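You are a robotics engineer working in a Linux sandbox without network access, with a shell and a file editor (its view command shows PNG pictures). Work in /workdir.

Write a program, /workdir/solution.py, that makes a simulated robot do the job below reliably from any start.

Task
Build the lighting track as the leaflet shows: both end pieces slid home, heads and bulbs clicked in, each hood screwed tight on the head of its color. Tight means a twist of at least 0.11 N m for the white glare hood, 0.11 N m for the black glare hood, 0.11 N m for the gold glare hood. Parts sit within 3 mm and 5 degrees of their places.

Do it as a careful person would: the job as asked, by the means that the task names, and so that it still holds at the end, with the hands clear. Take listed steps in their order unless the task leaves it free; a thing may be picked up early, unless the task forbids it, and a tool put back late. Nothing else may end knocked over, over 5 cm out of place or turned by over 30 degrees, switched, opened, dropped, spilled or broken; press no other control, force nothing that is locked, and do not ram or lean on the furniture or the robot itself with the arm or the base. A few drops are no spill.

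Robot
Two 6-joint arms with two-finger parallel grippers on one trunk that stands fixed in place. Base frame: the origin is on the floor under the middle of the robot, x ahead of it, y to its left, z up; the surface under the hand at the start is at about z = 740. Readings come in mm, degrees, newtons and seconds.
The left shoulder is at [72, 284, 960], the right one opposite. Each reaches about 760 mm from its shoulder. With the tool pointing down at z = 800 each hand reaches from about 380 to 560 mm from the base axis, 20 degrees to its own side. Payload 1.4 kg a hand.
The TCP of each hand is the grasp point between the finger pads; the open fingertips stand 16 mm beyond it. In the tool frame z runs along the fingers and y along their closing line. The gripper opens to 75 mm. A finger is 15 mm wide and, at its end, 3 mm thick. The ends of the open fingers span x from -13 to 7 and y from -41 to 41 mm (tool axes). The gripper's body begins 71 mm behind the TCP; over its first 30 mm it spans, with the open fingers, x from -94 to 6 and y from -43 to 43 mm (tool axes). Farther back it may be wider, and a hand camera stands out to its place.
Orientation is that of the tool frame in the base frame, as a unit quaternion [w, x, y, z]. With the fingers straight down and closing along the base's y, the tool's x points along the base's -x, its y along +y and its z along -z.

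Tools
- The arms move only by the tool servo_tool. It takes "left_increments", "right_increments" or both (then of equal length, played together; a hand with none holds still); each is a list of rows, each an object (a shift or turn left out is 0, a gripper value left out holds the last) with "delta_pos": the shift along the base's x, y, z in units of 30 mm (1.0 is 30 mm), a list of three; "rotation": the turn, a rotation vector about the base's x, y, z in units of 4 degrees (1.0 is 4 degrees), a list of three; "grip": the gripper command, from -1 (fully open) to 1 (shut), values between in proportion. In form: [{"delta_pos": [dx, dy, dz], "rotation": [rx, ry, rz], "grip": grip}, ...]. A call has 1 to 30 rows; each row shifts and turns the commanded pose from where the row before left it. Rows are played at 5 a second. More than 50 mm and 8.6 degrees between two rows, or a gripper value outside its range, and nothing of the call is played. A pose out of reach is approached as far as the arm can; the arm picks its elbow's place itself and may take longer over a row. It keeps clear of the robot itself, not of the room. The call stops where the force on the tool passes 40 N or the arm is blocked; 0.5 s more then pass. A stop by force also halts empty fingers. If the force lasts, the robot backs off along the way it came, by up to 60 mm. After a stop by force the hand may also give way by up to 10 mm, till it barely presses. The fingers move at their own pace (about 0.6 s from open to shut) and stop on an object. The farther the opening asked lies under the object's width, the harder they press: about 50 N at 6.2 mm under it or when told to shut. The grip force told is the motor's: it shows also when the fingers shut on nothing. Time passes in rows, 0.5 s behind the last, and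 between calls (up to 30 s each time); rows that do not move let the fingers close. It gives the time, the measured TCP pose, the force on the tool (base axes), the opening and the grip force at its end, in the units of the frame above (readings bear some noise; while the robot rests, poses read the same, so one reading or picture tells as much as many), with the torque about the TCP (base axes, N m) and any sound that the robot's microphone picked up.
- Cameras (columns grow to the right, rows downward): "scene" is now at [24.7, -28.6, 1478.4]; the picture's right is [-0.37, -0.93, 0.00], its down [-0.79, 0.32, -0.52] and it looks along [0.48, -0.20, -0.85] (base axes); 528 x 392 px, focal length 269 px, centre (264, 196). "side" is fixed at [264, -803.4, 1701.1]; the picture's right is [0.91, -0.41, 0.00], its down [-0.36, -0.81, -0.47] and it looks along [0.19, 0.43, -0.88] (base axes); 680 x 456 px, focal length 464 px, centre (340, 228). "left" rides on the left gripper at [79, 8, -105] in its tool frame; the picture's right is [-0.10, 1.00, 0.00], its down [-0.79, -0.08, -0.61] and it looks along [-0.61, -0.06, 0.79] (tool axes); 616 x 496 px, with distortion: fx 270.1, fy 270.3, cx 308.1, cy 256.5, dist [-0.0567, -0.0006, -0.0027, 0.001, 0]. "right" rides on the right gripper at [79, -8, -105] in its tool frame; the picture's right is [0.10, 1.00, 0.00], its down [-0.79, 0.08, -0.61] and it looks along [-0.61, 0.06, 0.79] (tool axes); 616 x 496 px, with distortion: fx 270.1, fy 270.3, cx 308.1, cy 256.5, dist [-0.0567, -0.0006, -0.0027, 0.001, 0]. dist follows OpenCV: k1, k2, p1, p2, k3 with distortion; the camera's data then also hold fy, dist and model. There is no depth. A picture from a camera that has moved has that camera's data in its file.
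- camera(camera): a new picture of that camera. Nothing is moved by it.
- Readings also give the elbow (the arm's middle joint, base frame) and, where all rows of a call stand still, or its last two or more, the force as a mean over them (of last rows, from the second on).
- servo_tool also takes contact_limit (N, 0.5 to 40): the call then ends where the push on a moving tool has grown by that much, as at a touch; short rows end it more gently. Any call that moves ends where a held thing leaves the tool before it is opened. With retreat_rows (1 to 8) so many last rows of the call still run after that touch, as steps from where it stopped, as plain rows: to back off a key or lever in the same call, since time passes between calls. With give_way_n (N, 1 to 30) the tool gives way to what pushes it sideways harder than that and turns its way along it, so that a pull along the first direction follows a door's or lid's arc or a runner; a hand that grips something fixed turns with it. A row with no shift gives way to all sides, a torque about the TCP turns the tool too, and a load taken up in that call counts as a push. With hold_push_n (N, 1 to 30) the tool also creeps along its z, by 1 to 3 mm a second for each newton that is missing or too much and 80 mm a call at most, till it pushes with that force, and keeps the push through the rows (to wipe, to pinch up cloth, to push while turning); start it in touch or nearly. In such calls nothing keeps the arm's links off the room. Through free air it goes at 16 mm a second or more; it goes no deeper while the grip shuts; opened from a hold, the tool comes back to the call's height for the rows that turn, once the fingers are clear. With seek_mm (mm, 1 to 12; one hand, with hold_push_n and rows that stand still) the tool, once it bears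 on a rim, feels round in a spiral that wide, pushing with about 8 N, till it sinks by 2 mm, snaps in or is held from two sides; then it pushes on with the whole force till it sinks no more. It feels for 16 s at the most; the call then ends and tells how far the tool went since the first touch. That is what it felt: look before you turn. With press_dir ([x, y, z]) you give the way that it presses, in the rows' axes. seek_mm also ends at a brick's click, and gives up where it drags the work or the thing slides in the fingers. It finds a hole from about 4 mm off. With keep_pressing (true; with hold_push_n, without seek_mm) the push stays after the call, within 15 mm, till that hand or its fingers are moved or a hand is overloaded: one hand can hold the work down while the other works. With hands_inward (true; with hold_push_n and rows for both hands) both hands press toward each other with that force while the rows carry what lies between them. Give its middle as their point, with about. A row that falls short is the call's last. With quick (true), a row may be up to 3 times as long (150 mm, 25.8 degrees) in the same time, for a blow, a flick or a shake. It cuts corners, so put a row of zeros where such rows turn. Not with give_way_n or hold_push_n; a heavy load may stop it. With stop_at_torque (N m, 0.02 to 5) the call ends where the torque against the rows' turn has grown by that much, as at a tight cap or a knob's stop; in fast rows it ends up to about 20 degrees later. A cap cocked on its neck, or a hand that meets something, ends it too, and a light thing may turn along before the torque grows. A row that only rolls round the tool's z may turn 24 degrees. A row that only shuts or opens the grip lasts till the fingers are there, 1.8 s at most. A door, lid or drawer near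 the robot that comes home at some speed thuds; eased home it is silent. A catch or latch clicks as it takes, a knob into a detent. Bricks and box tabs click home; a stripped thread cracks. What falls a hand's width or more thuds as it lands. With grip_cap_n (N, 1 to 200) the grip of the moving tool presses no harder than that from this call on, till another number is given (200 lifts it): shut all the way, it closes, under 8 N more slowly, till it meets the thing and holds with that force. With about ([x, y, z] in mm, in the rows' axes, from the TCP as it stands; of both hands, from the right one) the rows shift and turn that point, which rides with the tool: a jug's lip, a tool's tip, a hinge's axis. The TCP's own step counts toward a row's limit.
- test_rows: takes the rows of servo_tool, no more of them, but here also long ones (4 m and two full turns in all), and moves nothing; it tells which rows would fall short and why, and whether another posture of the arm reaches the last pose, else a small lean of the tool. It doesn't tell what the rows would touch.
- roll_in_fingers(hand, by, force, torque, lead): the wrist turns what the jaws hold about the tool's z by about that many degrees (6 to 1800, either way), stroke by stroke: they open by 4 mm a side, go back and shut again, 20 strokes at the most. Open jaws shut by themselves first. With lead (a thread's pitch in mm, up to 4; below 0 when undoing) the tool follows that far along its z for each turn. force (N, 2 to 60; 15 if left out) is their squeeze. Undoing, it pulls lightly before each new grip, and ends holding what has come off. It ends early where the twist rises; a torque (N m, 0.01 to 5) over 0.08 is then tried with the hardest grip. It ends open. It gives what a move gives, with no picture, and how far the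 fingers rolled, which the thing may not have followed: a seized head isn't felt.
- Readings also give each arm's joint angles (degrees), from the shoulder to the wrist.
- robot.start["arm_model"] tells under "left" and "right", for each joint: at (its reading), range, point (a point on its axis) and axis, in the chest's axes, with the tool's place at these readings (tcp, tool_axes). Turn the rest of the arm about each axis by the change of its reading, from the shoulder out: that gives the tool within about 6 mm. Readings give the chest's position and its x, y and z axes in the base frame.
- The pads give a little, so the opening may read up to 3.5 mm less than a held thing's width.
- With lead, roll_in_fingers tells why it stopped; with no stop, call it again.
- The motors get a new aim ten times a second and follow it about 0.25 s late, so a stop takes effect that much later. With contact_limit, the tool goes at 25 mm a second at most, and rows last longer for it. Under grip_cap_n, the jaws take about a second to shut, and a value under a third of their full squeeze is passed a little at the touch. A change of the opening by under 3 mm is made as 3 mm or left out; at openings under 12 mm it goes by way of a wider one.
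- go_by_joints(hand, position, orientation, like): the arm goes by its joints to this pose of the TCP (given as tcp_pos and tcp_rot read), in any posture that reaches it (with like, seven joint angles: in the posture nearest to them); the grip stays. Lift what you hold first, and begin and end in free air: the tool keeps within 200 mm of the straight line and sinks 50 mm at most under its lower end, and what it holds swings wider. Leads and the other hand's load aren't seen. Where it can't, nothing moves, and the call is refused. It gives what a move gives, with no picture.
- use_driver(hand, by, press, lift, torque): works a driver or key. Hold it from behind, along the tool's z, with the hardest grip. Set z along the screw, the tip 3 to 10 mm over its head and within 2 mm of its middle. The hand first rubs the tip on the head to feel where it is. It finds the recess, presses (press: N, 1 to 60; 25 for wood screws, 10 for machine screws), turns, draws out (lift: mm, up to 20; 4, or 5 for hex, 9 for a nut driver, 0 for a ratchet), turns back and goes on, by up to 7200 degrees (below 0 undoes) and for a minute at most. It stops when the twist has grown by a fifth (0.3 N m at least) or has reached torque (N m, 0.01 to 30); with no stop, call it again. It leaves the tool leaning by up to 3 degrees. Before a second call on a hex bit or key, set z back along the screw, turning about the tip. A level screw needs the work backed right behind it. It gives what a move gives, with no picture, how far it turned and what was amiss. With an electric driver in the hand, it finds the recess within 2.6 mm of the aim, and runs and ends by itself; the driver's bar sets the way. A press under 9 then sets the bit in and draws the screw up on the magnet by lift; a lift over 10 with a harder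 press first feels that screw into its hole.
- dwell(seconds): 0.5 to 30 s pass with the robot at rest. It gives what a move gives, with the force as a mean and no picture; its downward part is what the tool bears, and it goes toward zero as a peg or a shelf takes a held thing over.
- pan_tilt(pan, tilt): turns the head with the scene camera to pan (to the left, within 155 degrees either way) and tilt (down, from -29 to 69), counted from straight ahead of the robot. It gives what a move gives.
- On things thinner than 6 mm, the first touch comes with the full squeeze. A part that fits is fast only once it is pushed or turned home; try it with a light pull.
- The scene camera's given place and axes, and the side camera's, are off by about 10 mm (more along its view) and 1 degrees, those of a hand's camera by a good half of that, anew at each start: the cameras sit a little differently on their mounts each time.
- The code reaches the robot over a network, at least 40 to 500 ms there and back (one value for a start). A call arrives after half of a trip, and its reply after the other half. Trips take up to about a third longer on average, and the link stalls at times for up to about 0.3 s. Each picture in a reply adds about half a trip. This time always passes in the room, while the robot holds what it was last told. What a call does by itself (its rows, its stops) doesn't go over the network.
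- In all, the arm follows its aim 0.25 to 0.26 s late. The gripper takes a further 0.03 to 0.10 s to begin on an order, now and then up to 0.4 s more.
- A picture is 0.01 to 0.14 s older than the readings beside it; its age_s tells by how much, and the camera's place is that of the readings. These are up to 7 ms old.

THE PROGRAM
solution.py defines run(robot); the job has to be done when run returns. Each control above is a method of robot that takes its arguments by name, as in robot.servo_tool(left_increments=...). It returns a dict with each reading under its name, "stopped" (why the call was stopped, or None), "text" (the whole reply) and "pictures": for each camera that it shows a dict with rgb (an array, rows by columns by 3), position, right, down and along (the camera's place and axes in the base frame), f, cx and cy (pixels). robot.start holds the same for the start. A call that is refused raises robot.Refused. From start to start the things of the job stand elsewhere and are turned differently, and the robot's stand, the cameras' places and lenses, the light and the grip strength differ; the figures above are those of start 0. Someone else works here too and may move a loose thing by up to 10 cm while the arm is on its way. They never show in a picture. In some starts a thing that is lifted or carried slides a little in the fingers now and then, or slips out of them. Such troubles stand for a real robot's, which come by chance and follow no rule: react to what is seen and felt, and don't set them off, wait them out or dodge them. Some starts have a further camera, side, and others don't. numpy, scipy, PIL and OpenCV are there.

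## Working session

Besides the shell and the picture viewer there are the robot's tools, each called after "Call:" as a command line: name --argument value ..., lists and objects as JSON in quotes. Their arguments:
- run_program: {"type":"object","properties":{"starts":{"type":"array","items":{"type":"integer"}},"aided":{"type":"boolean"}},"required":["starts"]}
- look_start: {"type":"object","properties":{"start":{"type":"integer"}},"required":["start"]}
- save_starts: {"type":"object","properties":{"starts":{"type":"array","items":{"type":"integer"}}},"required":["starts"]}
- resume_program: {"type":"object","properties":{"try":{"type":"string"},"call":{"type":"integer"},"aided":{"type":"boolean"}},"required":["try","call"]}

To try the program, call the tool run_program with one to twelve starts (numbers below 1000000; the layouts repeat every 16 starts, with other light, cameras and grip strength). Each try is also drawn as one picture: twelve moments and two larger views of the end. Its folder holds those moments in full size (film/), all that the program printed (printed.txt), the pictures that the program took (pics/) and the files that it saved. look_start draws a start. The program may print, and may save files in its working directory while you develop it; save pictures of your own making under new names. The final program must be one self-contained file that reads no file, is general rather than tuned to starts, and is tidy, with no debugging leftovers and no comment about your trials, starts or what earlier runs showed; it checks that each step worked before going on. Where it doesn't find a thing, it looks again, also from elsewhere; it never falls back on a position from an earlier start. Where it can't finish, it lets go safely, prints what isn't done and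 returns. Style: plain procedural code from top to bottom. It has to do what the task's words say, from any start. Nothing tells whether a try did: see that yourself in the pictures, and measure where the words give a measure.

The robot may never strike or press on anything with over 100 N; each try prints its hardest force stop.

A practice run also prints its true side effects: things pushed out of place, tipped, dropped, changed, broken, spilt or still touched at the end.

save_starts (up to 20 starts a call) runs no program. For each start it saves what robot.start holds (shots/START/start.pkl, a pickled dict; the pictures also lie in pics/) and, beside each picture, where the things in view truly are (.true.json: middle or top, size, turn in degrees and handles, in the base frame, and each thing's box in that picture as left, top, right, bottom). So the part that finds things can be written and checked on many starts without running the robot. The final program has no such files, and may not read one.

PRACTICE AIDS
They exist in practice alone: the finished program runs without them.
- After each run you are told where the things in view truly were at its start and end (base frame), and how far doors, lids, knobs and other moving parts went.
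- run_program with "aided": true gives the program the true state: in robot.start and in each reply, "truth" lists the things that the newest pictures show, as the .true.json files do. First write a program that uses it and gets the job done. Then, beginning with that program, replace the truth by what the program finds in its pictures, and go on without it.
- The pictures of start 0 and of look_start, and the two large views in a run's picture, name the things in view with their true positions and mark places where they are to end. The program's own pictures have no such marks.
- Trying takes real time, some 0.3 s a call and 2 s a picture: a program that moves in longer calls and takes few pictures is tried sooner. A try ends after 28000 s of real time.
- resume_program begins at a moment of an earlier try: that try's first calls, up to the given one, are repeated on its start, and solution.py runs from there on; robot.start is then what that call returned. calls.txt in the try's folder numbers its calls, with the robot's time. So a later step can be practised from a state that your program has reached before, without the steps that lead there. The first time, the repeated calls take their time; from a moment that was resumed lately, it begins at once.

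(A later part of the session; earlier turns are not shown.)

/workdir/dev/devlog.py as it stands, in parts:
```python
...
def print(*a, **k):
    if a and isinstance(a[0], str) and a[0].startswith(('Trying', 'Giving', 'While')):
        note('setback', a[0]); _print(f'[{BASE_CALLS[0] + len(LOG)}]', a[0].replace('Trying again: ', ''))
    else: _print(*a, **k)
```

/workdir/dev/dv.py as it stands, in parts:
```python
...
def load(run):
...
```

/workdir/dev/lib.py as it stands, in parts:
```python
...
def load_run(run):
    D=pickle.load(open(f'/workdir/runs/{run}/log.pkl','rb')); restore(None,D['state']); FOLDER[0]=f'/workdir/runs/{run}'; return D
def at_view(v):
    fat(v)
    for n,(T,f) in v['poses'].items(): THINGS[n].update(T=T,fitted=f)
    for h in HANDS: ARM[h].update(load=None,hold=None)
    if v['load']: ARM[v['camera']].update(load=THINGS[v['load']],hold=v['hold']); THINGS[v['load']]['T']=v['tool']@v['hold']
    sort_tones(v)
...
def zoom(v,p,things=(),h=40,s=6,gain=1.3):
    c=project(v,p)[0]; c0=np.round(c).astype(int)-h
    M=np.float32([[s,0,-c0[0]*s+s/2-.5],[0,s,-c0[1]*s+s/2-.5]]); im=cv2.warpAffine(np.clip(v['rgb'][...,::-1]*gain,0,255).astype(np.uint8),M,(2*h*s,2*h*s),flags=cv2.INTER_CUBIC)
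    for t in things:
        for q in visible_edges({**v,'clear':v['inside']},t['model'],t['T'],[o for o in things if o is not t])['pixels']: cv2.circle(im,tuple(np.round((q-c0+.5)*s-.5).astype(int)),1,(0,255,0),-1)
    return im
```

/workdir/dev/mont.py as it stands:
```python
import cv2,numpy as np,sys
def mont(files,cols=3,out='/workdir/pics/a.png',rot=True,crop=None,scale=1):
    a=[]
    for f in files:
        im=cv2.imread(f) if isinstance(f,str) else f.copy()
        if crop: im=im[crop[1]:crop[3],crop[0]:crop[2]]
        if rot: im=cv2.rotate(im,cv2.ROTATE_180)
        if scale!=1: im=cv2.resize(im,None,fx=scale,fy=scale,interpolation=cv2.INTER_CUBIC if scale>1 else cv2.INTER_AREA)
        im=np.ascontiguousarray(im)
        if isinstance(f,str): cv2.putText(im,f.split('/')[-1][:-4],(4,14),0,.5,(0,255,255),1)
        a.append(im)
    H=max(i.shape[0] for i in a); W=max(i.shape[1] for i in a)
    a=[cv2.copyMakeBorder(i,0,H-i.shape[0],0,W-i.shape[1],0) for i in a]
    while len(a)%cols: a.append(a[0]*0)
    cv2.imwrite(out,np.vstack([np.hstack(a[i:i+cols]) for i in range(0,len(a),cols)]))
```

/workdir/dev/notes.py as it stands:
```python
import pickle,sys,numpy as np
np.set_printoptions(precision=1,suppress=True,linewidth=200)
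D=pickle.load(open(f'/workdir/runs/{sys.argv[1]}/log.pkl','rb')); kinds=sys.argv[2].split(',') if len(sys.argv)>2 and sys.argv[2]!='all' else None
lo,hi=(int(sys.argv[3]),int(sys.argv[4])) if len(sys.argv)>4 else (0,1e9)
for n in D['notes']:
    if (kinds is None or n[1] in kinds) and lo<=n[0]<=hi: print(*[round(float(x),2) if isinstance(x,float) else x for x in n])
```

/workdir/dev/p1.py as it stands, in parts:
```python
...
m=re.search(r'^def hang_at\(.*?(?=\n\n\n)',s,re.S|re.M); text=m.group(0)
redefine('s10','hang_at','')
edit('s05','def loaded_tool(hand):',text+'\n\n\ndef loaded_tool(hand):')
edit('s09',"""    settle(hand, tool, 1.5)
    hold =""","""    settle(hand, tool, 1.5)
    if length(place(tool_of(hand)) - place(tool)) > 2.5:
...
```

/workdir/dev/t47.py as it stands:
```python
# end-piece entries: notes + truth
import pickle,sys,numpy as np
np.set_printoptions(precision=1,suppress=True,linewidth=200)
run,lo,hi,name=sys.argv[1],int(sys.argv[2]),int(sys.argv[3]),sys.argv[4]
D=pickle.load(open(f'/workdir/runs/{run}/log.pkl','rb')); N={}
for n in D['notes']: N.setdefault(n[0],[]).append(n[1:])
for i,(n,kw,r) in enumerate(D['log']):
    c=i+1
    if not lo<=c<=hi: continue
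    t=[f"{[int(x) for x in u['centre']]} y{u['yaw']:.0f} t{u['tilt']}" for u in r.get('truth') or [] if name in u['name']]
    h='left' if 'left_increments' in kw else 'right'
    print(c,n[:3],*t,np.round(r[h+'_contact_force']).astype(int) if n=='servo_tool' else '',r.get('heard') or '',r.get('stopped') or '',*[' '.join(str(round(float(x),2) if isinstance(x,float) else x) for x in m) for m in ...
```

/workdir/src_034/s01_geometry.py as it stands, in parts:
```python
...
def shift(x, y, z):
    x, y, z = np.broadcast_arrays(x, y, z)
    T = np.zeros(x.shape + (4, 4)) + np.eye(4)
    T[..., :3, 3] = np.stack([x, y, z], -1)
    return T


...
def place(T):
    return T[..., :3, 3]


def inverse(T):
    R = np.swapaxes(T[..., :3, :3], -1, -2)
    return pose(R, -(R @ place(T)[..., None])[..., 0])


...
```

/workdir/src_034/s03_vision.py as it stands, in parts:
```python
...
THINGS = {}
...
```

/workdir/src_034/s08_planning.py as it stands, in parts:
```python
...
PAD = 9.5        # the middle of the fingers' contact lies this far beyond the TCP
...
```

Call:
run_program --starts '[60,71,72,67,70,74,75,76,77,78,79,88]' --aided true

```text
start 60: the program ran to its end; ended at 1588 s after 837 calls; force stops 0; side effects: none; picture: runs/034_start60/film.png
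truly, at the start (base frame, mm): power feed middle [227.0, 446.0, 753.0], turned -47.0 degrees; end cap middle [292.0, -231.0, 753.0], turned -80.0 degrees; white track head middle [438.0, 550.0, 766.0], turned 123.0 degrees; black track head middle [348.0, 363.0, 768.0], turned -17.0 degrees; gold track head middle [331.0, 217.0, 767.0], turned -44.0 degrees; spot bulb middle [579.0, 118.0, 765.0], turned 83.0 degrees; spot bulb middle [585.0, 370.0, 765.0], turned -108.0 degrees; spot bulb middle [554.0, -175.0, 765.0], turned 54.0 degrees; white glare hood middle [652.0, -179.0, 763.0], turned -4.0 degrees; black glare hood middle [600.0, -35.0, 763.0], turned 14.0 degrees; gold glare hood middle [381.0, -246.0, 763.0], turned 177.0 degrees; head block middle [498.0, 365.0, 751.0], turned -88.0 degrees; bulb block middle [508.0, 35.0, 751.0], turned -90.0 degrees
truly, at the end (base frame, mm): power feed middle [411.0, 380.0, 765.0], turned -90.0 degrees; end cap middle [411.0, -23.0, 765.0], turned -90.0 degrees; white track head middle [411.0, 280.0, 806.0], turned 89.0 degrees; black track head middle [411.0, 170.0, 806.0], turned 89.0 degrees; gold track head middle [412.0, 60.0, 806.0], turned 89.0 degrees; spot bulb middle [411.0, 170.0, 844.0], turned 112.0 degrees; spot bulb middle [411.0, 280.0, 844.0], turned -96.0 degrees; spot bulb middle [412.0, 60.0, 844.0], turned 8.0 degrees; white glare hood middle [411.0, 280.0, 865.0], turned -94.0 degrees; black glare hood middle [411.0, 170.0, 865.0], turned 102.0 degrees; gold glare hood middle [412.0, 60.0, 865.0], turned -4.0 degrees
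[58] the power feed is not where it was.
The lighting track is built.
real 2534 s, cpu 137 s, 115 views

start 71: the program ran to its end; ended at 1718 s after 893 calls; force stops 0; side effects: none; picture: runs/034_start71/film.png
truly, at the start (base frame, mm): power feed middle [286.0, 363.0, 753.0], turned -108.0 degrees; end cap middle [245.0, -81.0, 753.0], turned 90.0 degrees; white track head middle [534.0, 306.0, 772.0], turned 49.0 degrees; black track head middle [475.0, 451.0, 780.0], turned 158.0 degrees; gold track head middle [509.0, 658.0, 769.0], turned 173.0 degrees; spot bulb middle [553.0, -74.0, 765.0], turned 106.0 degrees; spot bulb middle [367.0, 287.0, 765.0], turned -61.0 degrees; spot bulb middle [304.0, 117.0, 765.0], turned -80.0 degrees; white glare hood middle [646.0, -75.0, 763.0], turned 69.0 degrees; black glare hood middle [634.0, -278.0, 763.0], turned -85.0 degrees; gold glare hood middle [545.0, -202.0, 763.0], turned 120.0 degrees; head block middle [561.0, 490.0, 751.0], turned -90.0 degrees; bulb block middle [558.0, 85.0, 751.0], turned -90.0 degrees
truly, at the end (base frame, mm): power feed middle [460.0, 430.0, 765.0], turned -90.0 degrees; end cap middle [461.0, 27.0, 765.0], turned -90.0 degrees; white track head middle [461.0, 330.0, 806.0], turned 89.0 degrees; black track head middle [461.0, 220.0, 806.0], turned 89.0 degrees; gold track head middle [461.0, 110.0, 806.0], turned 89.0 degrees; spot bulb middle [461.0, 110.0, 844.0], turned 59.0 degrees; spot bulb middle [460.0, 330.0, 844.0], turned 102.0 degrees; spot bulb middle [461.0, 220.0, 844.0], turned -171.0 degrees; white glare hood middle [460.0, 330.0, 865.0], turned 158.0 degrees; black glare hood middle [461.0, 220.0, 865.0], turned -86.0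 degrees; gold glare hood middle [461.0, 111.0, 865.0], turned -138.0 degrees
The lighting track is built.
real 2722 s, cpu 133 s, 120 views

start 72: the program ran to its end; ended at 2350 s after 1179 calls; force stops 0; side effects: none; picture: runs/034_start72/film.png
truly, at the start (base frame, mm): power feed middle [387.0, 462.0, 753.0], turned 83.0 degrees; end cap middle [745.0, -94.0, 753.0], turned -12.0 degrees; white track head middle [469.0, 198.0, 766.0], turned 40.0 degrees; black track head middle [465.0, 335.0, 766.0], turned -24.0 degrees; gold track head middle [546.0, 287.0, 777.0], turned 89.0 degrees; spot bulb middle [513.0, -185.0, 765.0], turned 167.0 degrees; spot bulb middle [507.0, 63.0, 765.0], turned -32.0 degrees; spot bulb middle [776.0, -358.0, 765.0], turned -143.0 degrees; white glare hood middle [457.0, -340.0, 763.0], turned 117.0 degrees; black glare hood middle [700.0, 57.0, 763.0], turned 5.0 degrees; gold glare hood middle [515.0, -478.0, 763.0], turned -146.0 degrees
truly, at the end (base frame, mm): power feed middle [562.0, 230.0, 765.0], turned -90.0 degrees; end cap middle [561.0, -173.0, 765.0], turned -90.0 degrees; white track head middle [561.0, 130.0, 806.0], turned 89.0 degrees; black track head middle [561.0, 20.0, 806.0], turned 89.0 degrees; gold track head middle [561.0, -90.0, 806.0], turned 89.0 degrees; spot bulb middle [561.0, 20.0, 844.0], turned 135.0 degrees; spot bulb middle [560.0, 130.0, 844.0], turned -79.0 degrees; spot bulb middle [561.0, -89.0, 844.0], turned 170.0 degrees; white glare hood middle [560.0, 130.0, 865.0], turned -110.0 degrees; black glare hood middle [561.0, 20.0, 865.0], turned 17.0 degrees; gold glare hood middle [561.0, -89.0, 866.0], turned -13.0 degrees
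The lighting track is built.
real 3630 s, cpu 151 s, 138 views

start 67: the program ran to its end; ended at 1533 s after 824 calls; force stops 0; side effects: none; picture: runs/034_start67/film.png
truly, at the start (base frame, mm): power feed middle [254.0, 302.0, 753.0], turned 58.0 degrees; end cap middle [286.0, 26.0, 753.0], turned 87.0 degrees; white track head middle [297.0, 178.0, 766.0], turned 166.0 degrees; black track head middle [613.0, 266.0, 766.0], turned -64.0 degrees; gold track head middle [587.0, 369.0, 766.0], turned -33.0 degrees; spot bulb middle [451.0, -222.0, 765.0], turned -29.0 degrees; spot bulb middle [626.0, -115.0, 765.0], turned -33.0 degrees; spot bulb middle [582.0, 114.0, 765.0], turned -58.0 degrees; white glare hood middle [466.0, -326.0, 763.0], turned -136.0 degrees; black glare hood middle [288.0, -210.0, 763.0], turned 10.0 degrees; gold glare hood middle [307.0, -399.0, 763.0], turned -38.0 degrees; head block middle [503.0, 317.0, 751.0], turned -85.0 degrees; bulb block middle [508.0, -65.0, 751.0], turned -90.0 degrees
truly, at the end (base frame, mm): power feed middle [411.0, 280.0, 765.0], turned -90.0 degrees; end cap middle [411.0, -123.0, 765.0], turned -90.0 degrees; white track head middle [411.0, 180.0, 806.0], turned 89.0 degrees; black track head middle [411.0, 70.0, 806.0], turned 89.0 degrees; gold track head middle [411.0, -40.0, 806.0], turned 89.0 degrees; spot bulb middle [410.0, -40.0, 844.0], turned -106.0 degrees; spot bulb middle [411.0, 70.0, 844.0], turned 26.0 degrees; spot bulb middle [411.0, 180.0, 844.0], turned -104.0 degrees; white glare hood middle [410.0, 180.0, 865.0], turned 43.0 degrees; black glare hood middle [411.0, 70.0, 865.0], turned 100.0 degrees; gold glare hood middle [410.0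, -40.0, 865.0], turned -26.0 degrees
The lighting track is built.
real 2501 s, cpu 122 s, 105 views

start 70: the program ran to its end; ended at 1850 s after 813 calls; force stops 0; side effects: none; picture: runs/034_start70/film.png
truly, at the start (base frame, mm): power feed middle [373.0, 376.0, 753.0], turned 123.0 degrees; end cap middle [271.0, -23.0, 753.0], turned 153.0 degrees; white track head middle [636.0, -50.0, 766.0], turned 11.0 degrees; black track head middle [384.0, 261.0, 766.0], turned 7.0 degrees; gold track head middle [409.0, 458.0, 766.0], turned 115.0 degrees; spot bulb middle [640.0, -321.0, 765.0], turned 12.0 degrees; spot bulb middle [621.0, -225.0, 759.0], turned -93.0 degrees; spot bulb middle [440.0, -554.0, 765.0], turned 130.0 degrees; white glare hood middle [587.0, -511.0, 763.0], turned 169.0 degrees; black glare hood middle [306.0, -292.0, 763.0], turned 40.0 degrees; gold glare hood middle [404.0, -367.0, 763.0], turned -25.0 degrees; head block middle [561.0, 240.0, 751.0], turned -90.0 degrees; bulb block middle [558.0, -165.0, 751.0], turned -90.0 degrees
truly, at the end (base frame, mm): power feed middle [462.0, 180.0, 765.0], turned -90.0 degrees; end cap middle [461.0, -223.0, 765.0], turned -90.0 degrees; white track head middle [461.0, 80.0, 806.0], turned 89.0 degrees; black track head middle [461.0, -30.0, 806.0], turned 89.0 degrees; gold track head middle [461.0, -139.0, 806.0], turned 89.0 degrees; spot bulb middle [461.0, -30.0, 844.0], turned 99.0 degrees; spot bulb middle [461.0, 80.0, 844.0], turned 151.0 degrees; spot bulb middle [461.0, -139.0, 844.0], turned 143.0 degrees; white glare hood middle [461.0, 80.0, 865.0], turned -137.0 degrees; black glare hood middle [461.0, -30.0, 865.0], turned 36.0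 degrees; gold glare hood middle [460.0, -139.0, 865.0], turned 62.0 degrees
The lighting track is built.
real 2827 s, cpu 154 s, 97 views

start 74: the program ran to its end; ended at 1697 s after 851 calls; force stops 0; side effects: none; picture: runs/034_start74/film.png
truly, at the start (base frame, mm): power feed middle [220.0, 436.0, 753.0], turned 8.0 degrees; end cap middle [356.0, -64.0, 753.0], turned -49.0 degrees; white track head middle [330.0, 218.0, 766.0], turned -150.0 degrees; black track head middle [595.0, 501.0, 766.0], turned -21.0 degrees; gold track head middle [353.0, 705.0, 766.0], turned -137.0 degrees; spot bulb middle [597.0, 220.0, 765.0], turned -138.0 degrees; spot bulb middle [502.0, 358.0, 765.0], turned -91.0 degrees; spot bulb middle [213.0, 185.0, 765.0], turned -154.0 degrees; white glare hood middle [532.0, -187.0, 763.0], turned 55.0 degrees; black glare hood middle [607.0, -69.0, 763.0], turned 66.0 degrees; gold glare hood middle [342.0, -214.0, 763.0], turned 120.0 degrees; head block middle [511.0, 540.0, 751.0], turned -90.0 degrees; bulb block middle [540.0, 206.0, 751.0], turned -87.0 degrees
truly, at the end (base frame, mm): power feed middle [411.0, 480.0, 765.0], turned -90.0 degrees; end cap middle [411.0, 77.0, 765.0], turned -90.0 degrees; white track head middle [411.0, 379.0, 806.0], turned 89.0 degrees; black track head middle [411.0, 270.0, 806.0], turned 89.0 degrees; gold track head middle [412.0, 160.0, 806.0], turned 89.0 degrees; spot bulb middle [412.0, 270.0, 844.0], turned -110.0 degrees; spot bulb middle [411.0, 379.0, 844.0], turned 178.0 degrees; spot bulb middle [412.0, 160.0, 844.0], turned 116.0 degrees; white glare hood middle [411.0, 379.0, 866.0], turned 174.0 degrees; black glare hood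 middle [412.0, 270.0, 865.0], turned 168.0 degrees; gold glare hood middle [412.0, 160.0, 865.0], turned -121.0 degrees; head block middle [511.0, 540.0, 751.0], turned -90.0 degrees
[40] the power feed is not where it was.
The lighting track is built.
real 2665 s, cpu 107 s, 104 views

start 75: the program ran to its end; ended at 1925 s after 950 calls; force stops 0; side effects: none; picture: runs/034_start75/film.png
truly, at the start (base frame, mm): power feed middle [343.0, 453.0, 753.0], turned 21.0 degrees; end cap middle [334.0, 12.0, 753.0], turned 113.0 degrees; white track head middle [697.0, 156.0, 766.0], turned -151.0 degrees; black track head middle [422.0, 212.0, 766.0], turned -65.0 degrees; gold track head middle [496.0, 419.0, 766.0], turned -36.0 degrees; spot bulb middle [590.0, 91.0, 765.0], turned 170.0 degrees; spot bulb middle [388.0, -231.0, 765.0], turned 13.0 degrees; spot bulb middle [730.0, -225.0, 765.0], turned 12.0 degrees; white glare hood middle [561.0, -279.0, 763.0], turned 55.0 degrees; black glare hood middle [706.0, -83.0, 763.0], turned 124.0 degrees; gold glare hood middle [466.0, -403.0, 763.0], turned -89.0 degrees
truly, at the end (base frame, mm): power feed middle [512.0, 280.0, 765.0], turned -90.0 degrees; end cap middle [511.0, -123.0, 765.0], turned -90.0 degrees; white track head middle [511.0, 180.0, 806.0], turned 89.0 degrees; black track head middle [510.0, 70.0, 806.0], turned 89.0 degrees; gold track head middle [511.0, -40.0, 806.0], turned 89.0 degrees; spot bulb middle [511.0, 180.0, 844.0], turned -145.0 degrees; spot bulb middle [512.0, -40.0, 844.0], turned -47.0 degrees; spot bulb middle [510.0, 70.0, 844.0], turned 53.0 degrees; white glare hood middle [511.0, 180.0, 865.0], turned -39.0 degrees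; black glare hood middle [509.0, 70.0, 865.0], turned 18.0 degrees; gold glare hood middle [512.0, -40.0, 865.0], turned 61.0 degrees
[621] the black hood does not come down to its thread.
The lighting track is built.
real 2987 s, cpu 135 s, 123 views

start 76: the program ran to its end; ended at 1789 s after 923 calls; force stops 0; side effects: none; picture: runs/034_start76/film.png
truly, at the start (base frame, mm): power feed middle [227.0, 446.0, 753.0], turned -47.0 degrees; end cap middle [292.0, -231.0, 753.0], turned -80.0 degrees; white track head middle [438.0, 550.0, 766.0], turned 123.0 degrees; black track head middle [348.0, 363.0, 768.0], turned -17.0 degrees; gold track head middle [331.0, 218.0, 767.0], turned -44.0 degrees; spot bulb middle [579.0, 118.0, 765.0], turned 83.0 degrees; spot bulb middle [585.0, 370.0, 765.0], turned -108.0 degrees; spot bulb middle [554.0, -174.0, 765.0], turned 54.0 degrees; white glare hood middle [652.0, -178.0, 763.0], turned -4.0 degrees; black glare hood middle [600.0, -35.0, 763.0], turned 14.0 degrees; gold glare hood middle [382.0, -246.0, 763.0], turned 177.0 degrees; head block middle [498.0, 365.0, 751.0], turned -88.0 degrees; bulb block middle [508.0, 35.0, 751.0], turned -90.0 degrees
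truly, at the end (base frame, mm): power feed middle [411.0, 380.0, 765.0], turned -90.0 degrees; end cap middle [411.0, -25.0, 765.0], turned -90.0 degrees; white track head middle [411.0, 280.0, 806.0], turned 89.0 degrees; black track head middle [411.0, 171.0, 806.0], turned 89.0 degrees; gold track head middle [411.0, 61.0, 806.0], turned 89.0 degrees; spot bulb middle [411.0, 171.0, 844.0], turned 22.0 degrees; spot bulb middle [411.0, 280.0, 844.0], turned 86.0 degrees; spot bulb middle [411.0, 61.0, 844.0], turned 7.0 degrees; white glare hood middle [411.0, 280.0, 865.0], turned -34.0 degrees; black glare hood middle [411.0, 171.0, 865.0], turned 87.0 degrees; gold glare hood middle [411.0, 61.0, 865.0], turned -4.0 degrees
The lighting track is built.
real 2849 s, cpu 131 s, 117 views

start 77: the program ran to its end; ended at 1517 s after 806 calls; force stops 0; side effects: none; picture: runs/034_start77/film.png
truly, at the start (base frame, mm): power feed middle [463.0, 522.0, 753.0], turned -53.0 degrees; end cap middle [260.0, -162.0, 753.0], turned -37.0 degrees; white track head middle [539.0, 116.0, 771.0], turned 34.0 degrees; black track head middle [644.0, 222.0, 766.0], turned 20.0 degrees; gold track head middle [468.0, 423.0, 766.0], turned -158.0 degrees; spot bulb middle [330.0, 242.0, 765.0], turned 68.0 degrees; spot bulb middle [645.0, -23.0, 765.0], turned -57.0 degrees; spot bulb middle [642.0, -118.0, 765.0], turned 152.0 degrees; white glare hood middle [714.0, -255.0, 763.0], turned 26.0 degrees; black glare hood middle [509.0, -504.0, 763.0], turned 38.0 degrees; gold glare hood middle [308.0, -419.0, 763.0], turned -117.0 degrees; head block middle [561.0, 290.0, 751.0], turned -90.0 degrees
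truly, at the end (base frame, mm): power feed middle [461.0, 230.0, 765.0], turned -90.0 degrees; end cap middle [461.0, -173.0, 765.0], turned -90.0 degrees; white track head middle [462.0, 131.0, 806.0], turned 89.0 degrees; black track head middle [461.0, 21.0, 806.0], turned 89.0 degrees; gold track head middle [461.0, -90.0, 806.0], turned 89.0 degrees; spot bulb middle [462.0, 131.0, 844.0], turned -158.0 degrees; spot bulb middle [461.0, 21.0, 844.0], turned -58.0 degrees; spot bulb middle [461.0, -90.0, 844.0], turned 166.0 degrees; white glare hood middle [462.0, 131.0, 865.0], turned 99.0 degrees; black glare hood middle [461.0, 21.0, 865.0], turned -144.0 degrees; gold glare hood middle [461.0, -90.0, 865.0], turned -44.0 degrees
The lighting track is built.
real 2452 s, cpu 119 s, 102 views

start 78: the program ran to its end; ended at 1650 s after 743 calls; force stops 0; side effects: none; picture: runs/034_start78/film.png
truly, at the start (base frame, mm): power feed middle [567.0, 193.0, 753.0], turned -101.0 degrees; end cap middle [305.0, -30.0, 753.0], turned 45.0 degrees; white track head middle [543.0, 626.0, 766.0], turned -88.0 degrees; black track head middle [309.0, 443.0, 766.0], turned 39.0 degrees; gold track head middle [564.0, 488.0, 766.0], turned 2.0 degrees; spot bulb middle [303.0, 167.0, 765.0], turned 84.0 degrees; spot bulb middle [385.0, -247.0, 765.0], turned 59.0 degrees; spot bulb middle [596.0, 35.0, 765.0], turned -146.0 degrees; white glare hood middle [594.0, -90.0, 763.0], turned -153.0 degrees; black glare hood middle [536.0, -219.0, 763.0], turned 159.0 degrees; gold glare hood middle [374.0, -367.0, 763.0], turned -117.0 degrees; bulb block middle [508.0, -15.0, 751.0], turned -90.0 degrees; head block middle [493.0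, 436.0, 751.0], turned -87.0 degrees
truly, at the end (base frame, mm): power feed middle [411.0, 330.0, 765.0], turned -90.0 degrees; end cap middle [411.0, -73.0, 765.0], turned -90.0 degrees; white track head middle [411.0, 230.0, 806.0], turned 89.0 degrees; black track head middle [411.0, 120.0, 806.0], turned 89.0 degrees; gold track head middle [411.0, 10.0, 806.0], turned 89.0 degrees; spot bulb middle [411.0, 230.0, 844.0], turned 129.0 degrees; spot bulb middle [411.0, 10.0, 844.0], turned -1.0 degrees; spot bulb middle [411.0, 120.0, 844.0], turned -57.0 degrees; white glare hood middle [411.0, 230.0, 865.0], turned -49.0 degrees; black glare hood middle [411.0, 120.0, 865.0], turned -76.0 degrees; gold glare hood middle [411.0, 10.0, 865.0], turned 47.0 degrees; head block middle [493.0, 436.0, 751.0], turned -87.0 degrees
[487] the black hood is not where it was.
The lighting track is built.
real 2619 s, cpu 118 s, 101 views

start 79: the program ran to its end; ended at 1807 s after 844 calls; force stops 0; side effects: none; picture: runs/034_start79/film.png
truly, at the start (base frame, mm): power feed middle [247.0, 411.0, 753.0], turned 98.0 degrees; end cap middle [612.0, -63.0, 753.0], turned -4.0 degrees; white track head middle [524.0, 593.0, 770.0], turned -159.0 degrees; black track head middle [363.0, 440.0, 766.0], turned -79.0 degrees; gold track head middle [652.0, 278.0, 766.0], turned -74.0 degrees; spot bulb middle [576.0, 377.0, 765.0], turned 161.0 degrees; spot bulb middle [327.0, 302.0, 765.0], turned -77.0 degrees; spot bulb middle [511.0, 101.0, 765.0], turned -84.0 degrees; white glare hood middle [659.0, 95.0, 763.0], turned 72.0 degrees; black glare hood middle [560.0, -149.0, 763.0], turned -12.0 degrees; gold glare hood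 middle [273.0, 162.0, 763.0], turned -93.0 degrees; bulb block middle [558.0, 185.0, 751.0], turned -90.0 degrees; head block middle [581.0, 606.0, 751.0], turned -88.0 degrees
truly, at the end (base frame, mm): power feed middle [461.0, 530.0, 765.0], turned -90.0 degrees; end cap middle [461.0, 127.0, 765.0], turned -90.0 degrees; white track head middle [461.0, 431.0, 806.0], turned 89.0 degrees; black track head middle [461.0, 321.0, 806.0], turned 89.0 degrees; gold track head middle [461.0, 210.0, 806.0], turned 89.0 degrees; spot bulb middle [462.0, 432.0, 844.0], turned 175.0 degrees; spot bulb middle [462.0, 321.0, 844.0], turned -169.0 degrees; spot bulb middle [462.0, 210.0, 844.0], turned -70.0 degrees; white glare hood middle [462.0, 432.0, 866.0], turned 147.0 degrees; black glare hood middle [462.0, 321.0, 865.0], turned 76.0 degrees; gold glare hood middle [462.0, 210.0, 865.0], turned 11.0 degrees
[594] the black hood is not where it was.
The lighting track is built.
real 2811 s, cpu 152 s, 126 views

start 88: the program ran to its end; ended at 1978 s after 976 calls; force stops 0; side effects: none; picture: runs/034_start88/film.png
truly, at the start (base frame, mm): power feed middle [387.0, 462.0, 753.0], turned 83.0 degrees; end cap middle [745.0, -94.0, 753.0], turned -12.0 degrees; white track head middle [469.0, 198.0, 766.0], turned 40.0 degrees; black track head middle [465.0, 335.0, 766.0], turned -24.0 degrees; gold track head middle [546.0, 287.0, 777.0], turned 89.0 degrees; spot bulb middle [513.0, -185.0, 765.0], turned 167.0 degrees; spot bulb middle [507.0, 63.0, 765.0], turned -32.0 degrees; spot bulb middle [776.0, -358.0, 765.0], turned -143.0 degrees; white glare hood middle [457.0, -340.0, 763.0], turned 117.0 degrees; black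 glare hood middle [700.0, 57.0, 763.0], turned 5.0 degrees; gold glare hood middle [515.0, -478.0, 763.0], turned -146.0 degrees
truly, at the end (base frame, mm): power feed middle [561.0, 230.0, 765.0], turned -90.0 degrees; end cap middle [561.0, -173.0, 765.0], turned -90.0 degrees; white track head middle [561.0, 130.0, 806.0], turned 89.0 degrees; black track head middle [561.0, 20.0, 806.0], turned 89.0 degrees; gold track head middle [561.0, -90.0, 806.0], turned 89.0 degrees; spot bulb middle [562.0, 20.0, 844.0], turned -150.0 degrees; spot bulb middle [561.0, 130.0, 844.0], turned -77.0 degrees; spot bulb middle [561.0, -90.0, 844.0], turned -145.0 degrees; white glare hood middle [561.0, 130.0, 865.0], turned 116.0 degrees; black glare hood middle [562.0, 20.0, 865.0], turned 62.0 degrees; gold glare hood middle [561.0, -90.0, 865.0], turned 18.0 degrees
[56] the gold head slipped out of the fingers.
The lighting track is built.
real 3064 s, cpu 140 s, 123 views
```

```bash
cd /workdir && export OMP_NUM_THREADS=1 && cat > dev/t94.py <<'E'
import pickle,sys,glob,numpy as np
np.set_printoptions(precision=2,suppress=True,linewidth=200)
for f in sorted(sum((glob.glob(f'/workdir/runs/{r}_start*/log.pkl') for r in sys.argv[1:]),[])):
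    D=pickle.load(open(f,'rb')); tw=[]; out=[]
    for n in D['notes']:
        if n[1]=='twist': tw.append(n)
        if n[1]=='ck' and n[2].endswith('hood_done') and tw:
            name=n[2][:-9]+' glare hood'; ys=[];
            for c in range(tw[0][0]-1,n[0]):
                t=[t for t in D['log'][c][2].get('truth') or [] if t['name']==name]
                if t: ys.append(t[0]['yaw'])
            true=-np.degrees(np.unwrap(np.radians(ys))); 
            idle=np.median([.1,.1]+[t[3] for t in tw][:23]); out.append(f"{tw[-1][2]:5.0f} true {true[-1]-true[0]:5.0f} back {true.max()-true[-1]:2.0f} idle {idle:.2f} end {tw[-2][3]:.2f} {tw[-1][3]:.2f}"); tw=[]
    print(f.split('/')[-2][-2:],' | '.join(out))
E
python dev/t94.py 034; python dev/t47.py 034_start76 150 215 "end cap" | grep -v "^ *hang\|hang " | tail -42 | cut -c1-190
```

```text
60  1092 true  1044 back  0 idle 0.09 end 0.24 0.56 |  1094 true  1068 back  0 idle 0.08 end 0.35 0.68 |  1088 true  1042 back  0 idle 0.07 end 0.24 0.62
67  1088 true  1042 back  0 idle 0.06 end 0.25 0.40 |  1089 true  1040 back  0 idle 0.08 end 0.26 0.50 |  1092 true  1044 back  0 idle 0.08 end 0.26 0.51
70  1088 true  1041 back  0 idle 0.08 end 0.25 0.68 |  1090 true  1045 back  0 idle 0.07 end 0.34 0.68 |  1086 true  1044 back  0 idle 0.06 end 0.26 0.43
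71  1088 true  1041 back  1 idle 0.08 end 0.35 0.77 |  1087 true  1041 back  1 idle 0.08 end 0.27 0.47 |  1088 true  1043 back  0 idle 0.06 end 0.25 0.68
72  1088 true  1059 back  0 idle 0.08 end 0.27 0.80 |  1110 true  1090 back  1 idle 0.10 end 0.30 0.70 |  1105 true  1086 back  0 idle 0.10 end 0.31 1.06
74  1091 true  1042 back  0 idle 0.09 end 0.29 0.56 |  1090 true  1042 back  0 idle 0.08 end 0.26 0.61 |  1091 true  1077 back  0 idle 0.08 end 0.25 0.59
75  1089 true  1045 back  0 idle 0.08 end 0.27 0.46 |  1088 true  1041 back  1 idle 0.09 end 0.26 0.37 |  1084 true  1041 back  0 idle 0.08 end 0.25 0.63
76  1092 true  1042 back  0 idle 0.07 end 0.30 0.73 |  1094 true  1072 back  0 idle 0.08 end 0.26 0.65 |  1088 true  1043 back  0 idle 0.09 end 0.33 0.75
77  1092 true  1042 back  0 idle 0.08 end 0.32 0.74 |  1098 true  1057 back  0 idle 0.10 end 0.28 0.48 |  1082 true  1042 back  0 idle 0.07 end 0.26 0.47
78  1087 true  1043 back  1 idle 0.07 end 0.22 0.60 |  1092 true  1076 back  1 idle 0.07 end 0.27 0.50 |  1086 true  1042 back  0 idle 0.10 end 0.29 0.63
79  1102 true  1057 back  1 idle 0.07 end 0.25 0.62 |  1084 true  1042 back  0 idle 0.06 end 0.26 0.36 |  1089 true  1042 back  1 idle 0.06 end 0.23 0.53
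88  1086 true  1041 back  0 idle 0.09 end 0.25 0.40 |  1088 true  1042 back  0 idle 0.10 end 0.30 0.76 |  1108 true  1087 back  0 idle 0.10 end 0.30 0.52
169 cam [411, -25, 765] y-90 t0    hold 0.87 ck whitehead_lined 377.9
170 ser [411, -25, 765] y-90 t0 [ 1 -2  0]  
172 ser [411, -25, 765] y-90 t0 [ 1 -2 -5]  
174 ser [411, -25, 765] y-90 t0 [ 1  0 -5]  
176 ser [411, -25, 765] y-90 t0 [ 0 -1  2]  
177 ser [411, -25, 765] y-90 t0 [-2 -1  5]   tap [0.1 0.1 6.5]
178 ser [411, -25, 765] y-90 t0 [-4  0  6]   press 3 [ 0.8 -0.5  6.  -0.  -0.2 -0.1] 
179 ser [411, -25, 765] y-90 t0 [-4  1  8]   press 6 [ 2.2 -0.6  6.3 -0.  -0.2 -0.1] 
180 ser [411, -25, 765] y-90 t0 [ 2  0 10]   press 9 [ 2.4  0.2  6.  -0.1 -0.4 -0. ] 
181 ser [411, -25, 765] y-90 t0 [ 2  0 12]   press 12 [ 1.1  0.5  4.8  0.  -0.4  0. ] 
182 ser [411, -25, 765] y-90 t0 [ 2  0 17]   press 15 [ 1.4 -0.9  4.7 -0.1 -0.5 -0.1] 
183 ser [411, -25, 765] y-90 t0 [ 2 -1 10] snap  press 18 [ 2.   0.2  2.   0.  -0.4  0. ] snap
184 ser [411, -25, 765] y-90 t0 [ 0 -1 -5]  
185 ser [411, -25, 765] y-90 t0 [ 1  0 -3]  
186 ser [411, -25, 765] y-90 t0 [ 2  0 -4]  
187 cam [411, -25, 765] y-90 t0    seat 0.74 265.0 [-0.8  0.1  0.9  0.  -0.6  0.3] ck whitehead_done 407.9 leg black head left 1.36 False 75.0 39.0
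188 ser [411, -25, 765] y-90 t0 [ 2 -1 -2]  
189 ser [411, -25, 765] y-90 t0 [-5 -3  2]  
190 cam [411, -25, 765] y-90 t0    inspect black head 0.9 0.91 [-1.2  0.6  0.9  0.   0.1  0.1]
191 ser [411, -25, 765] y-90 t0 [ 0 -1  2]  
192 cam [411, -25, 765] y-90 t0    inspect black head 0.89 0.91 [-0.  -0.3  0.9  0.2  0.1  0.2]
193 ser [411, -25, 765] y-90 t0 [2 0 1]  
194 ser [411, -25, 765] y-90 t0 [-1  0 -1]   reach [ 0.2  0.5 -0.3  0.4 -0.  -0.2]
195 ser [411, -25, 765] y-90 t0 [3 2 0]  
196 ser [411, -25, 765] y-90 t0 [ 1  1 -6]  
197 cam [411, -25, 765] y-90 t0    hold 0.86
198 ser [411, -25, 765] y-90 t0 [-3  1  0]  
199 cam [411, -25, 765] y-90 t0    hold 0.84
200 ser [411, -25, 765] y-90 t0 [-3  2  0]  
201 ser [411, -25, 765] y-90 t0 [ 1 -1  0]  
202 ser [411, -25, 765] y-90 t0 [-3  1 -1]  
203 ser [411, -25, 765] y-90 t0 [ 4 -2 -2]  
204 ser [411, -25, 765] y-90 t0 [ 3 -1 -3]  
205 cam [411, -25, 765] y-90 t0    hold 0.73
206 ser [411, -25, 765] y-90 t0 [-4  2 -2]  
207 cam [411, -25, 765] y-90 t0    hold 0.77
208 ser [411, -25, 765] y-90 t0 [-2 -1  0]  
209 ser [411, -25, 765] y-90 t0 [-4  3 -2]  
210 cam [411, -25, 765] y-90 t0    hold 0.74 ck blackhead_lined 453.7
211 ser [411, -25, 765] y-90 t0 [-3  1 -1]  
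213 ser [411, -25, 765] y-90 t0 [ 0  1 -5]  
215 ser [411, -25, 765] y-90 t0 [ 0  0 -5]  
```

```bash
cd /workdir && export OMP_NUM_THREADS=1 && python dev/t47.py 034_start76 118 152 "end cap" | grep -v "hang " | cut -c1-170; cat > dev/t95.py <<'E'
import pickle,sys,glob,numpy as np
np.set_printoptions(precision=1,suppress=True,linewidth=200)
for f in sorted(sum((glob.glob(f'/workdir/runs/{r}_start*/log.pkl') for r in sys.argv[1:]),[])):
    D=pickle.load(open(f,'rb')); sl=[]; out=[]
    for n in D['notes']:
        if n[1]=='slide': sl.append(n)
        if n[1]=='seat': seat=n
        if n[1]=='ck' and n[2] in('powerfeed_done','endcap_done'):
            name='power feed' if 'feed' in n[2] else 'end cap'; s=1 if 'feed' in n[2] else -1
            tr=lambda c:[t for t in D['log'][c][2].get('truth') or [] if t['name']==name]
            ys=[(tr(m[0]-1) or [dict(centre=[0,np.nan])])[0]['centre'][1] for m in sl[-7:]]+[tr(n[0]-1)[0]['centre'][1]]
            home=round((ys[-1]-(30 if s>0 else 27))/50)*50+(30 if s>0 else 27)
            out.append(f"{(s*(np.array(ys)-home)).round().astype(int)} F {np.array([s*D['log'][m[0]-1][2][[k for k in D['log'][m[0]-1][1] if 'incr' in k][0].split('_')[0]+'_contact_force'][1] for m in sl[-7:-3]]).round().astype(int)} seat {s*seat[4][1]:.1f}")
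    print(f.split('/')[-2][-2:],' | '.join(out))
E
python dev/t95.py 033 034
```

```text
119 ser [410, -41, 765] y-90 t2 [-2 -1  5]   land (0, 2) [ -0.7 -19.   -0.1  -2.    0.2  -0.1]
120 ser [411, -32, 765] y-89 t1 [-4 -4  4]   slide 2 [-0.4 -8.2  0.1 -0.8  0.1  0.6]
121 ser [411, -26, 765] y-90 t1 [-4 -7  4]   slide 3 [ 0.4 -2.3  0.2 -0.9  0.1  0. ]
122 ser [411, -26, 765] y-90 t1 [ 5 -2  9]   slide 4 [ 0.  -2.2 -0.1 -1.4  0.  -0.3]
123 ser [411, -26, 765] y-90 t1 [ 4 -2  8]   slide 5 [ 0.3 -2.4 -0.1 -1.5 -0.  -0.3]
124 ser [411, -26, 765] y-90 t1 [ -1 -10   4]   slide 7 [ 1.  -2.9 -0.2 -1.8 -0.2 -0.3]
125 ser [411, -26, 765] y-90 t0 [ 3 -7  8]   slide 10 [ 2.  -3.8 -0.2 -1.4 -0.7 -0.4]
126 ser [411, -26, 765] y-90 t0 [ -8 -21   4]   slide 14 [ 2.8 -3.6  0.2 -1.5 -0.8 -0.5]
127 ser [411, -25, 765] y-90 t0 [ -4 -23   4]   slide 18 [ 2.3 -4.9 -0.4 -1.7 -1.  -0.6]
128 ser [411, -25, 765] y-90 t0 [ -6 -29   3]   slide 22 [ 2.5 -5.3 -0.6 -2.  -1.3 -0.6]
129 ser [411, -25, 765] y-90 t0 [ 6 -7  6]   slide 10 [ 0.9 -3.6  0.  -0.7 -0.4 -0.5]
130 ser [411, -25, 765] y-90 t0 [ 2 -3  6]   slide 3 [ 0.1 -2.1  0.1 -0.1  0.3 -0.4]
131 ser [411, -25, 765] y-90 t0 [ 2 -4  7]   slide 3 [-0.  -2.1  0.  -0.1  0.3 -0.4]
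132 ser [411, -25, 765] y-90 t0 [-1 -2  3]  
133 ser [411, -25, 765] y-90 t0 [ 2  4 -2]  
134 cam [411, -25, 765] y-90 t0    seat 0.92 56.0 [ 0.2 -1.6 -0.5  2.1 -0.1  0. ] ck endcap_done 295.9 leg white head left 6.36 True 75.0 1.0
135 ser [411, -25, 765] y-90 t0 [2 6 3]  
136 ser [411, -25, 765] y-90 t0 [ 2 -5  2]  
137 ser [411, -25, 765] y-90 t0 [ 2 -6  2]  
138 ser [411, -25, 765] y-90 t0 [-8 -5  0]  
139 cam [411, -25, 765] y-90 t0    inspect white head 0.92 0.98 [ 2.4 -1.2  1.  -0.   0.  -0.7]
140 ser [411, -25, 765] y-90 t0 [-1  0  2]  
141 cam [411, -25, 765] y-90 t0    inspect white head 0.9 0.97 [ 0.1 -1.   0.4 -0.   0.2  0.2]
142 ser [411, -25, 765] y-90 t0 [-2  0  2]  
143 ser [411, -25, 765] y-90 t0 [-9 -7  1]   reach [ 1.   0.3 -0.   0.1  0.  -0. ]
144 ser [411, -25, 765] y-90 t0 [0 0 3]  
145 ser [411, -25, 765] y-90 t0 [ 2  2 -4]  
146 cam [411, -25, 765] y-90 t0    hold 0.81
147 ser [411, -25, 765] y-90 t0 [ 2  4 -3]  
148 cam [411, -25, 765] y-90 t0   
149 ser [411, -25, 765] y-90 t0 [ 0 -1  1]  
150 ser [411, -25, 765] y-90 t0 [-2  0 10]  
151 ser [411, -25, 765] y-90 t0 [1 1 0]  
152 ser [411, -25, 765] y-90 t0 [ 1  1 -3]  
60 
61 [0 0 0 0 0 0 0 0] F [ 7 11 16 20] seat 0.2 | [5 0 0 0 0 0 0 0] F [ 9 14 16 21] seat 0.5
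62 [0 0 0 0 0 0 0 0] F [ 8 14 16 16] seat -0.4 | [5 4 0 0 0 0 0 0] F [ 6 14 19 21] seat 1.2
63 [0 0 0 0 0 0 0 0] F [ 5  9 19 21] seat 0.4 | [0 0 0 0 0 0 0 0] F [ 5 14 14 18] seat 0.4
64 [0 0 0 0 0 0 0 0] F [ 5 14 17 17] seat 0.2 | [0 0 0 0 0 0 0 0] F [10 11 20 24] seat 0.3
65 [0 0 0 0 0 0 0 0] F [11 14 20 22] seat -0.2 | [4 0 0 0 0 0 0 0] F [ 8 12 16 21] seat 0.5
66 [0 0 0 0 0 0 0 0] F [ 6 12 13 20] seat -0.4 | [3 1 0 0 0 0 0 0] F [ 8 12 15 20] seat -0.4
68 [1 0 0 0 0 0 0 0] F [15  6 25 26] seat -0.2 | [0 0 0 0 0 0 0 0] F [ 9 13 17 24] seat 0.4
69 [0 0 0 0 0 0 0 0] F [11 15 19 24] seat -0.3 | [1 1 0 0 0 0 0 0] F [10 17 18 22] seat -0.5
71 [0 0 0 0 0 0 0 1] F [ 4 10 16 17] seat 1.2 | [7 6 0 0 0 0 0 0] F [12  9 14 23] seat 0.8
72 [0 0 0 0 0 0 0 0] F [ 5  8 12 17] seat -0.2 | [8 1 0 0 0 0 0 0] F [10 11 15 19] seat 0.5
73 [0 0 0 0 0 0 0 0] F [ 9  9 13 18] seat 0.8 | [1 0 0 0 0 0 0 0] F [ 6 11 16 22] seat 0.4
60 [0 0 0 0 0 0 0 0] F [ 6 12 18 19] seat 0.3 | [2 1 1 0 0 0 1 0] F [11 12 16 22] seat -0.4
67 [0 0 0 0 0 0 0 0] F [ 7 11 16 20] seat -0.3 | [6 1 0 0 0 0 0 0] F [10 12 16 23] seat 0.3
70 [0 0 0 0 0 0 0 0] F [ 6 11 17 19] seat 0.6 | [0 0 0 0 0 0 0 0] F [10 16 17 21] seat 0.5
71 [2 0 0 0 0 0 0 0] F [ 4 11 15 19] seat 0.4 | [7 6 0 0 0 0 0 0] F [13  8 19 15] seat 0.4
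72 [0 0 0 0 0 0 0 0] F [ 8 10 18 18] seat -0.4 | [3 0 0 0 0 0 0 0] F [ 9 12 15 20] seat 0.5
74 [0 0 0 0 0 0 0 0] F [ 8 12 16 20] seat -0.3 | [8 4 0 0 0 0 0 0] F [11 11 16 22] seat 0.2
75 [0 0 0 0 0 0 0 0] F [10 12 16 19] seat -0.1 | [0 0 0 0 0 0 0 0] F [ 5  9 15 17] seat 0.5
76 [0 0 0 0 0 0 0 0] F [ 8 11 13 17] seat -0.3 | [3 3 2 2 2 2 2 2] F [ 7 21 23 29] seat 1.6
77 [0 0 0 0 0 0 0 0] F [ 6 10 16 19] seat 0.5 | [0 0 0 0 0 0 0 0] F [ 7 12 17 20] seat 0.6
78 [0 0 0 0 0 0 0 0] F [ 9 14 16 21] seat 0.9 | [1 0 0 0 0 0 0 0] F [10 13 11 23] seat 1.0
79 [0 0 0 0 0 0 0 0] F [ 8 10 13 16] seat 0.5 | [0 0 0 0 0 0 0 0] F [12 13 17 23] seat 0.2
88 [0 0 0 0 0 0 0 0] F [ 8 15 17 22] seat -0.3 | [4 3 0 0 0 0 0 0] F [ 8 10 16 19] seat 0.1
```

```bash
cd /workdir && export OMP_NUM_THREADS=1 && python dev/notes.py 034_start76 leg,reach,inspect,hold 92 122 | cut -c1-150; cat > /tmp/z.py <<'E'
exec(open('/workdir/dev/lib.py').read())
D=load_run('034_start76'); V=[v for v in D['views'] if 100<v['call']<=134][-4:]; ims=[]
for v in V:
    at_view(v); t=THINGS['end cap']; ims.append(cv2.rotate(zoom(v,place(t['T']),[t,THINGS['track']],h=60,s=3.5 and 4),cv2.ROTATE_180)); print(v['call'], None if v['hold'] is None else (inverse(v['hold'])@shift(0,0,PAD))[:3].round(2).tolist())
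mont(ims,4,rot=False)
E
python /tmp/z.py
```

```text
94 inspect end cap 0.95 0.95 [-2.2  2.  -0.   0.  -0.   0.1]
96 inspect end cap 0.9 0.94 [-0.2 -0.   0.1  0.  -0.  -0.3]
99 reach [-0.1 -0.7 -0.3 -0.  -0.   0.1]
102 hold 0.93
104 hold 0.95
110 hold 0.95
112 hold 0.96
104 [[0.97, -0.0, -0.26, 7.73], [-0.0, -1.0, -0.0, -0.46], [-0.26, 0.0, -0.97, -1.54]]
110 [[0.97, -0.0, -0.26, 7.86], [-0.0, -1.0, -0.0, -0.53], [-0.26, 0.0, -0.97, -1.39]]
112 [[0.97, -0.0, -0.26, 7.66], [-0.0, -1.0, -0.0, -0.44], [-0.26, 0.0, -0.97, -1.58]]
134 None
```

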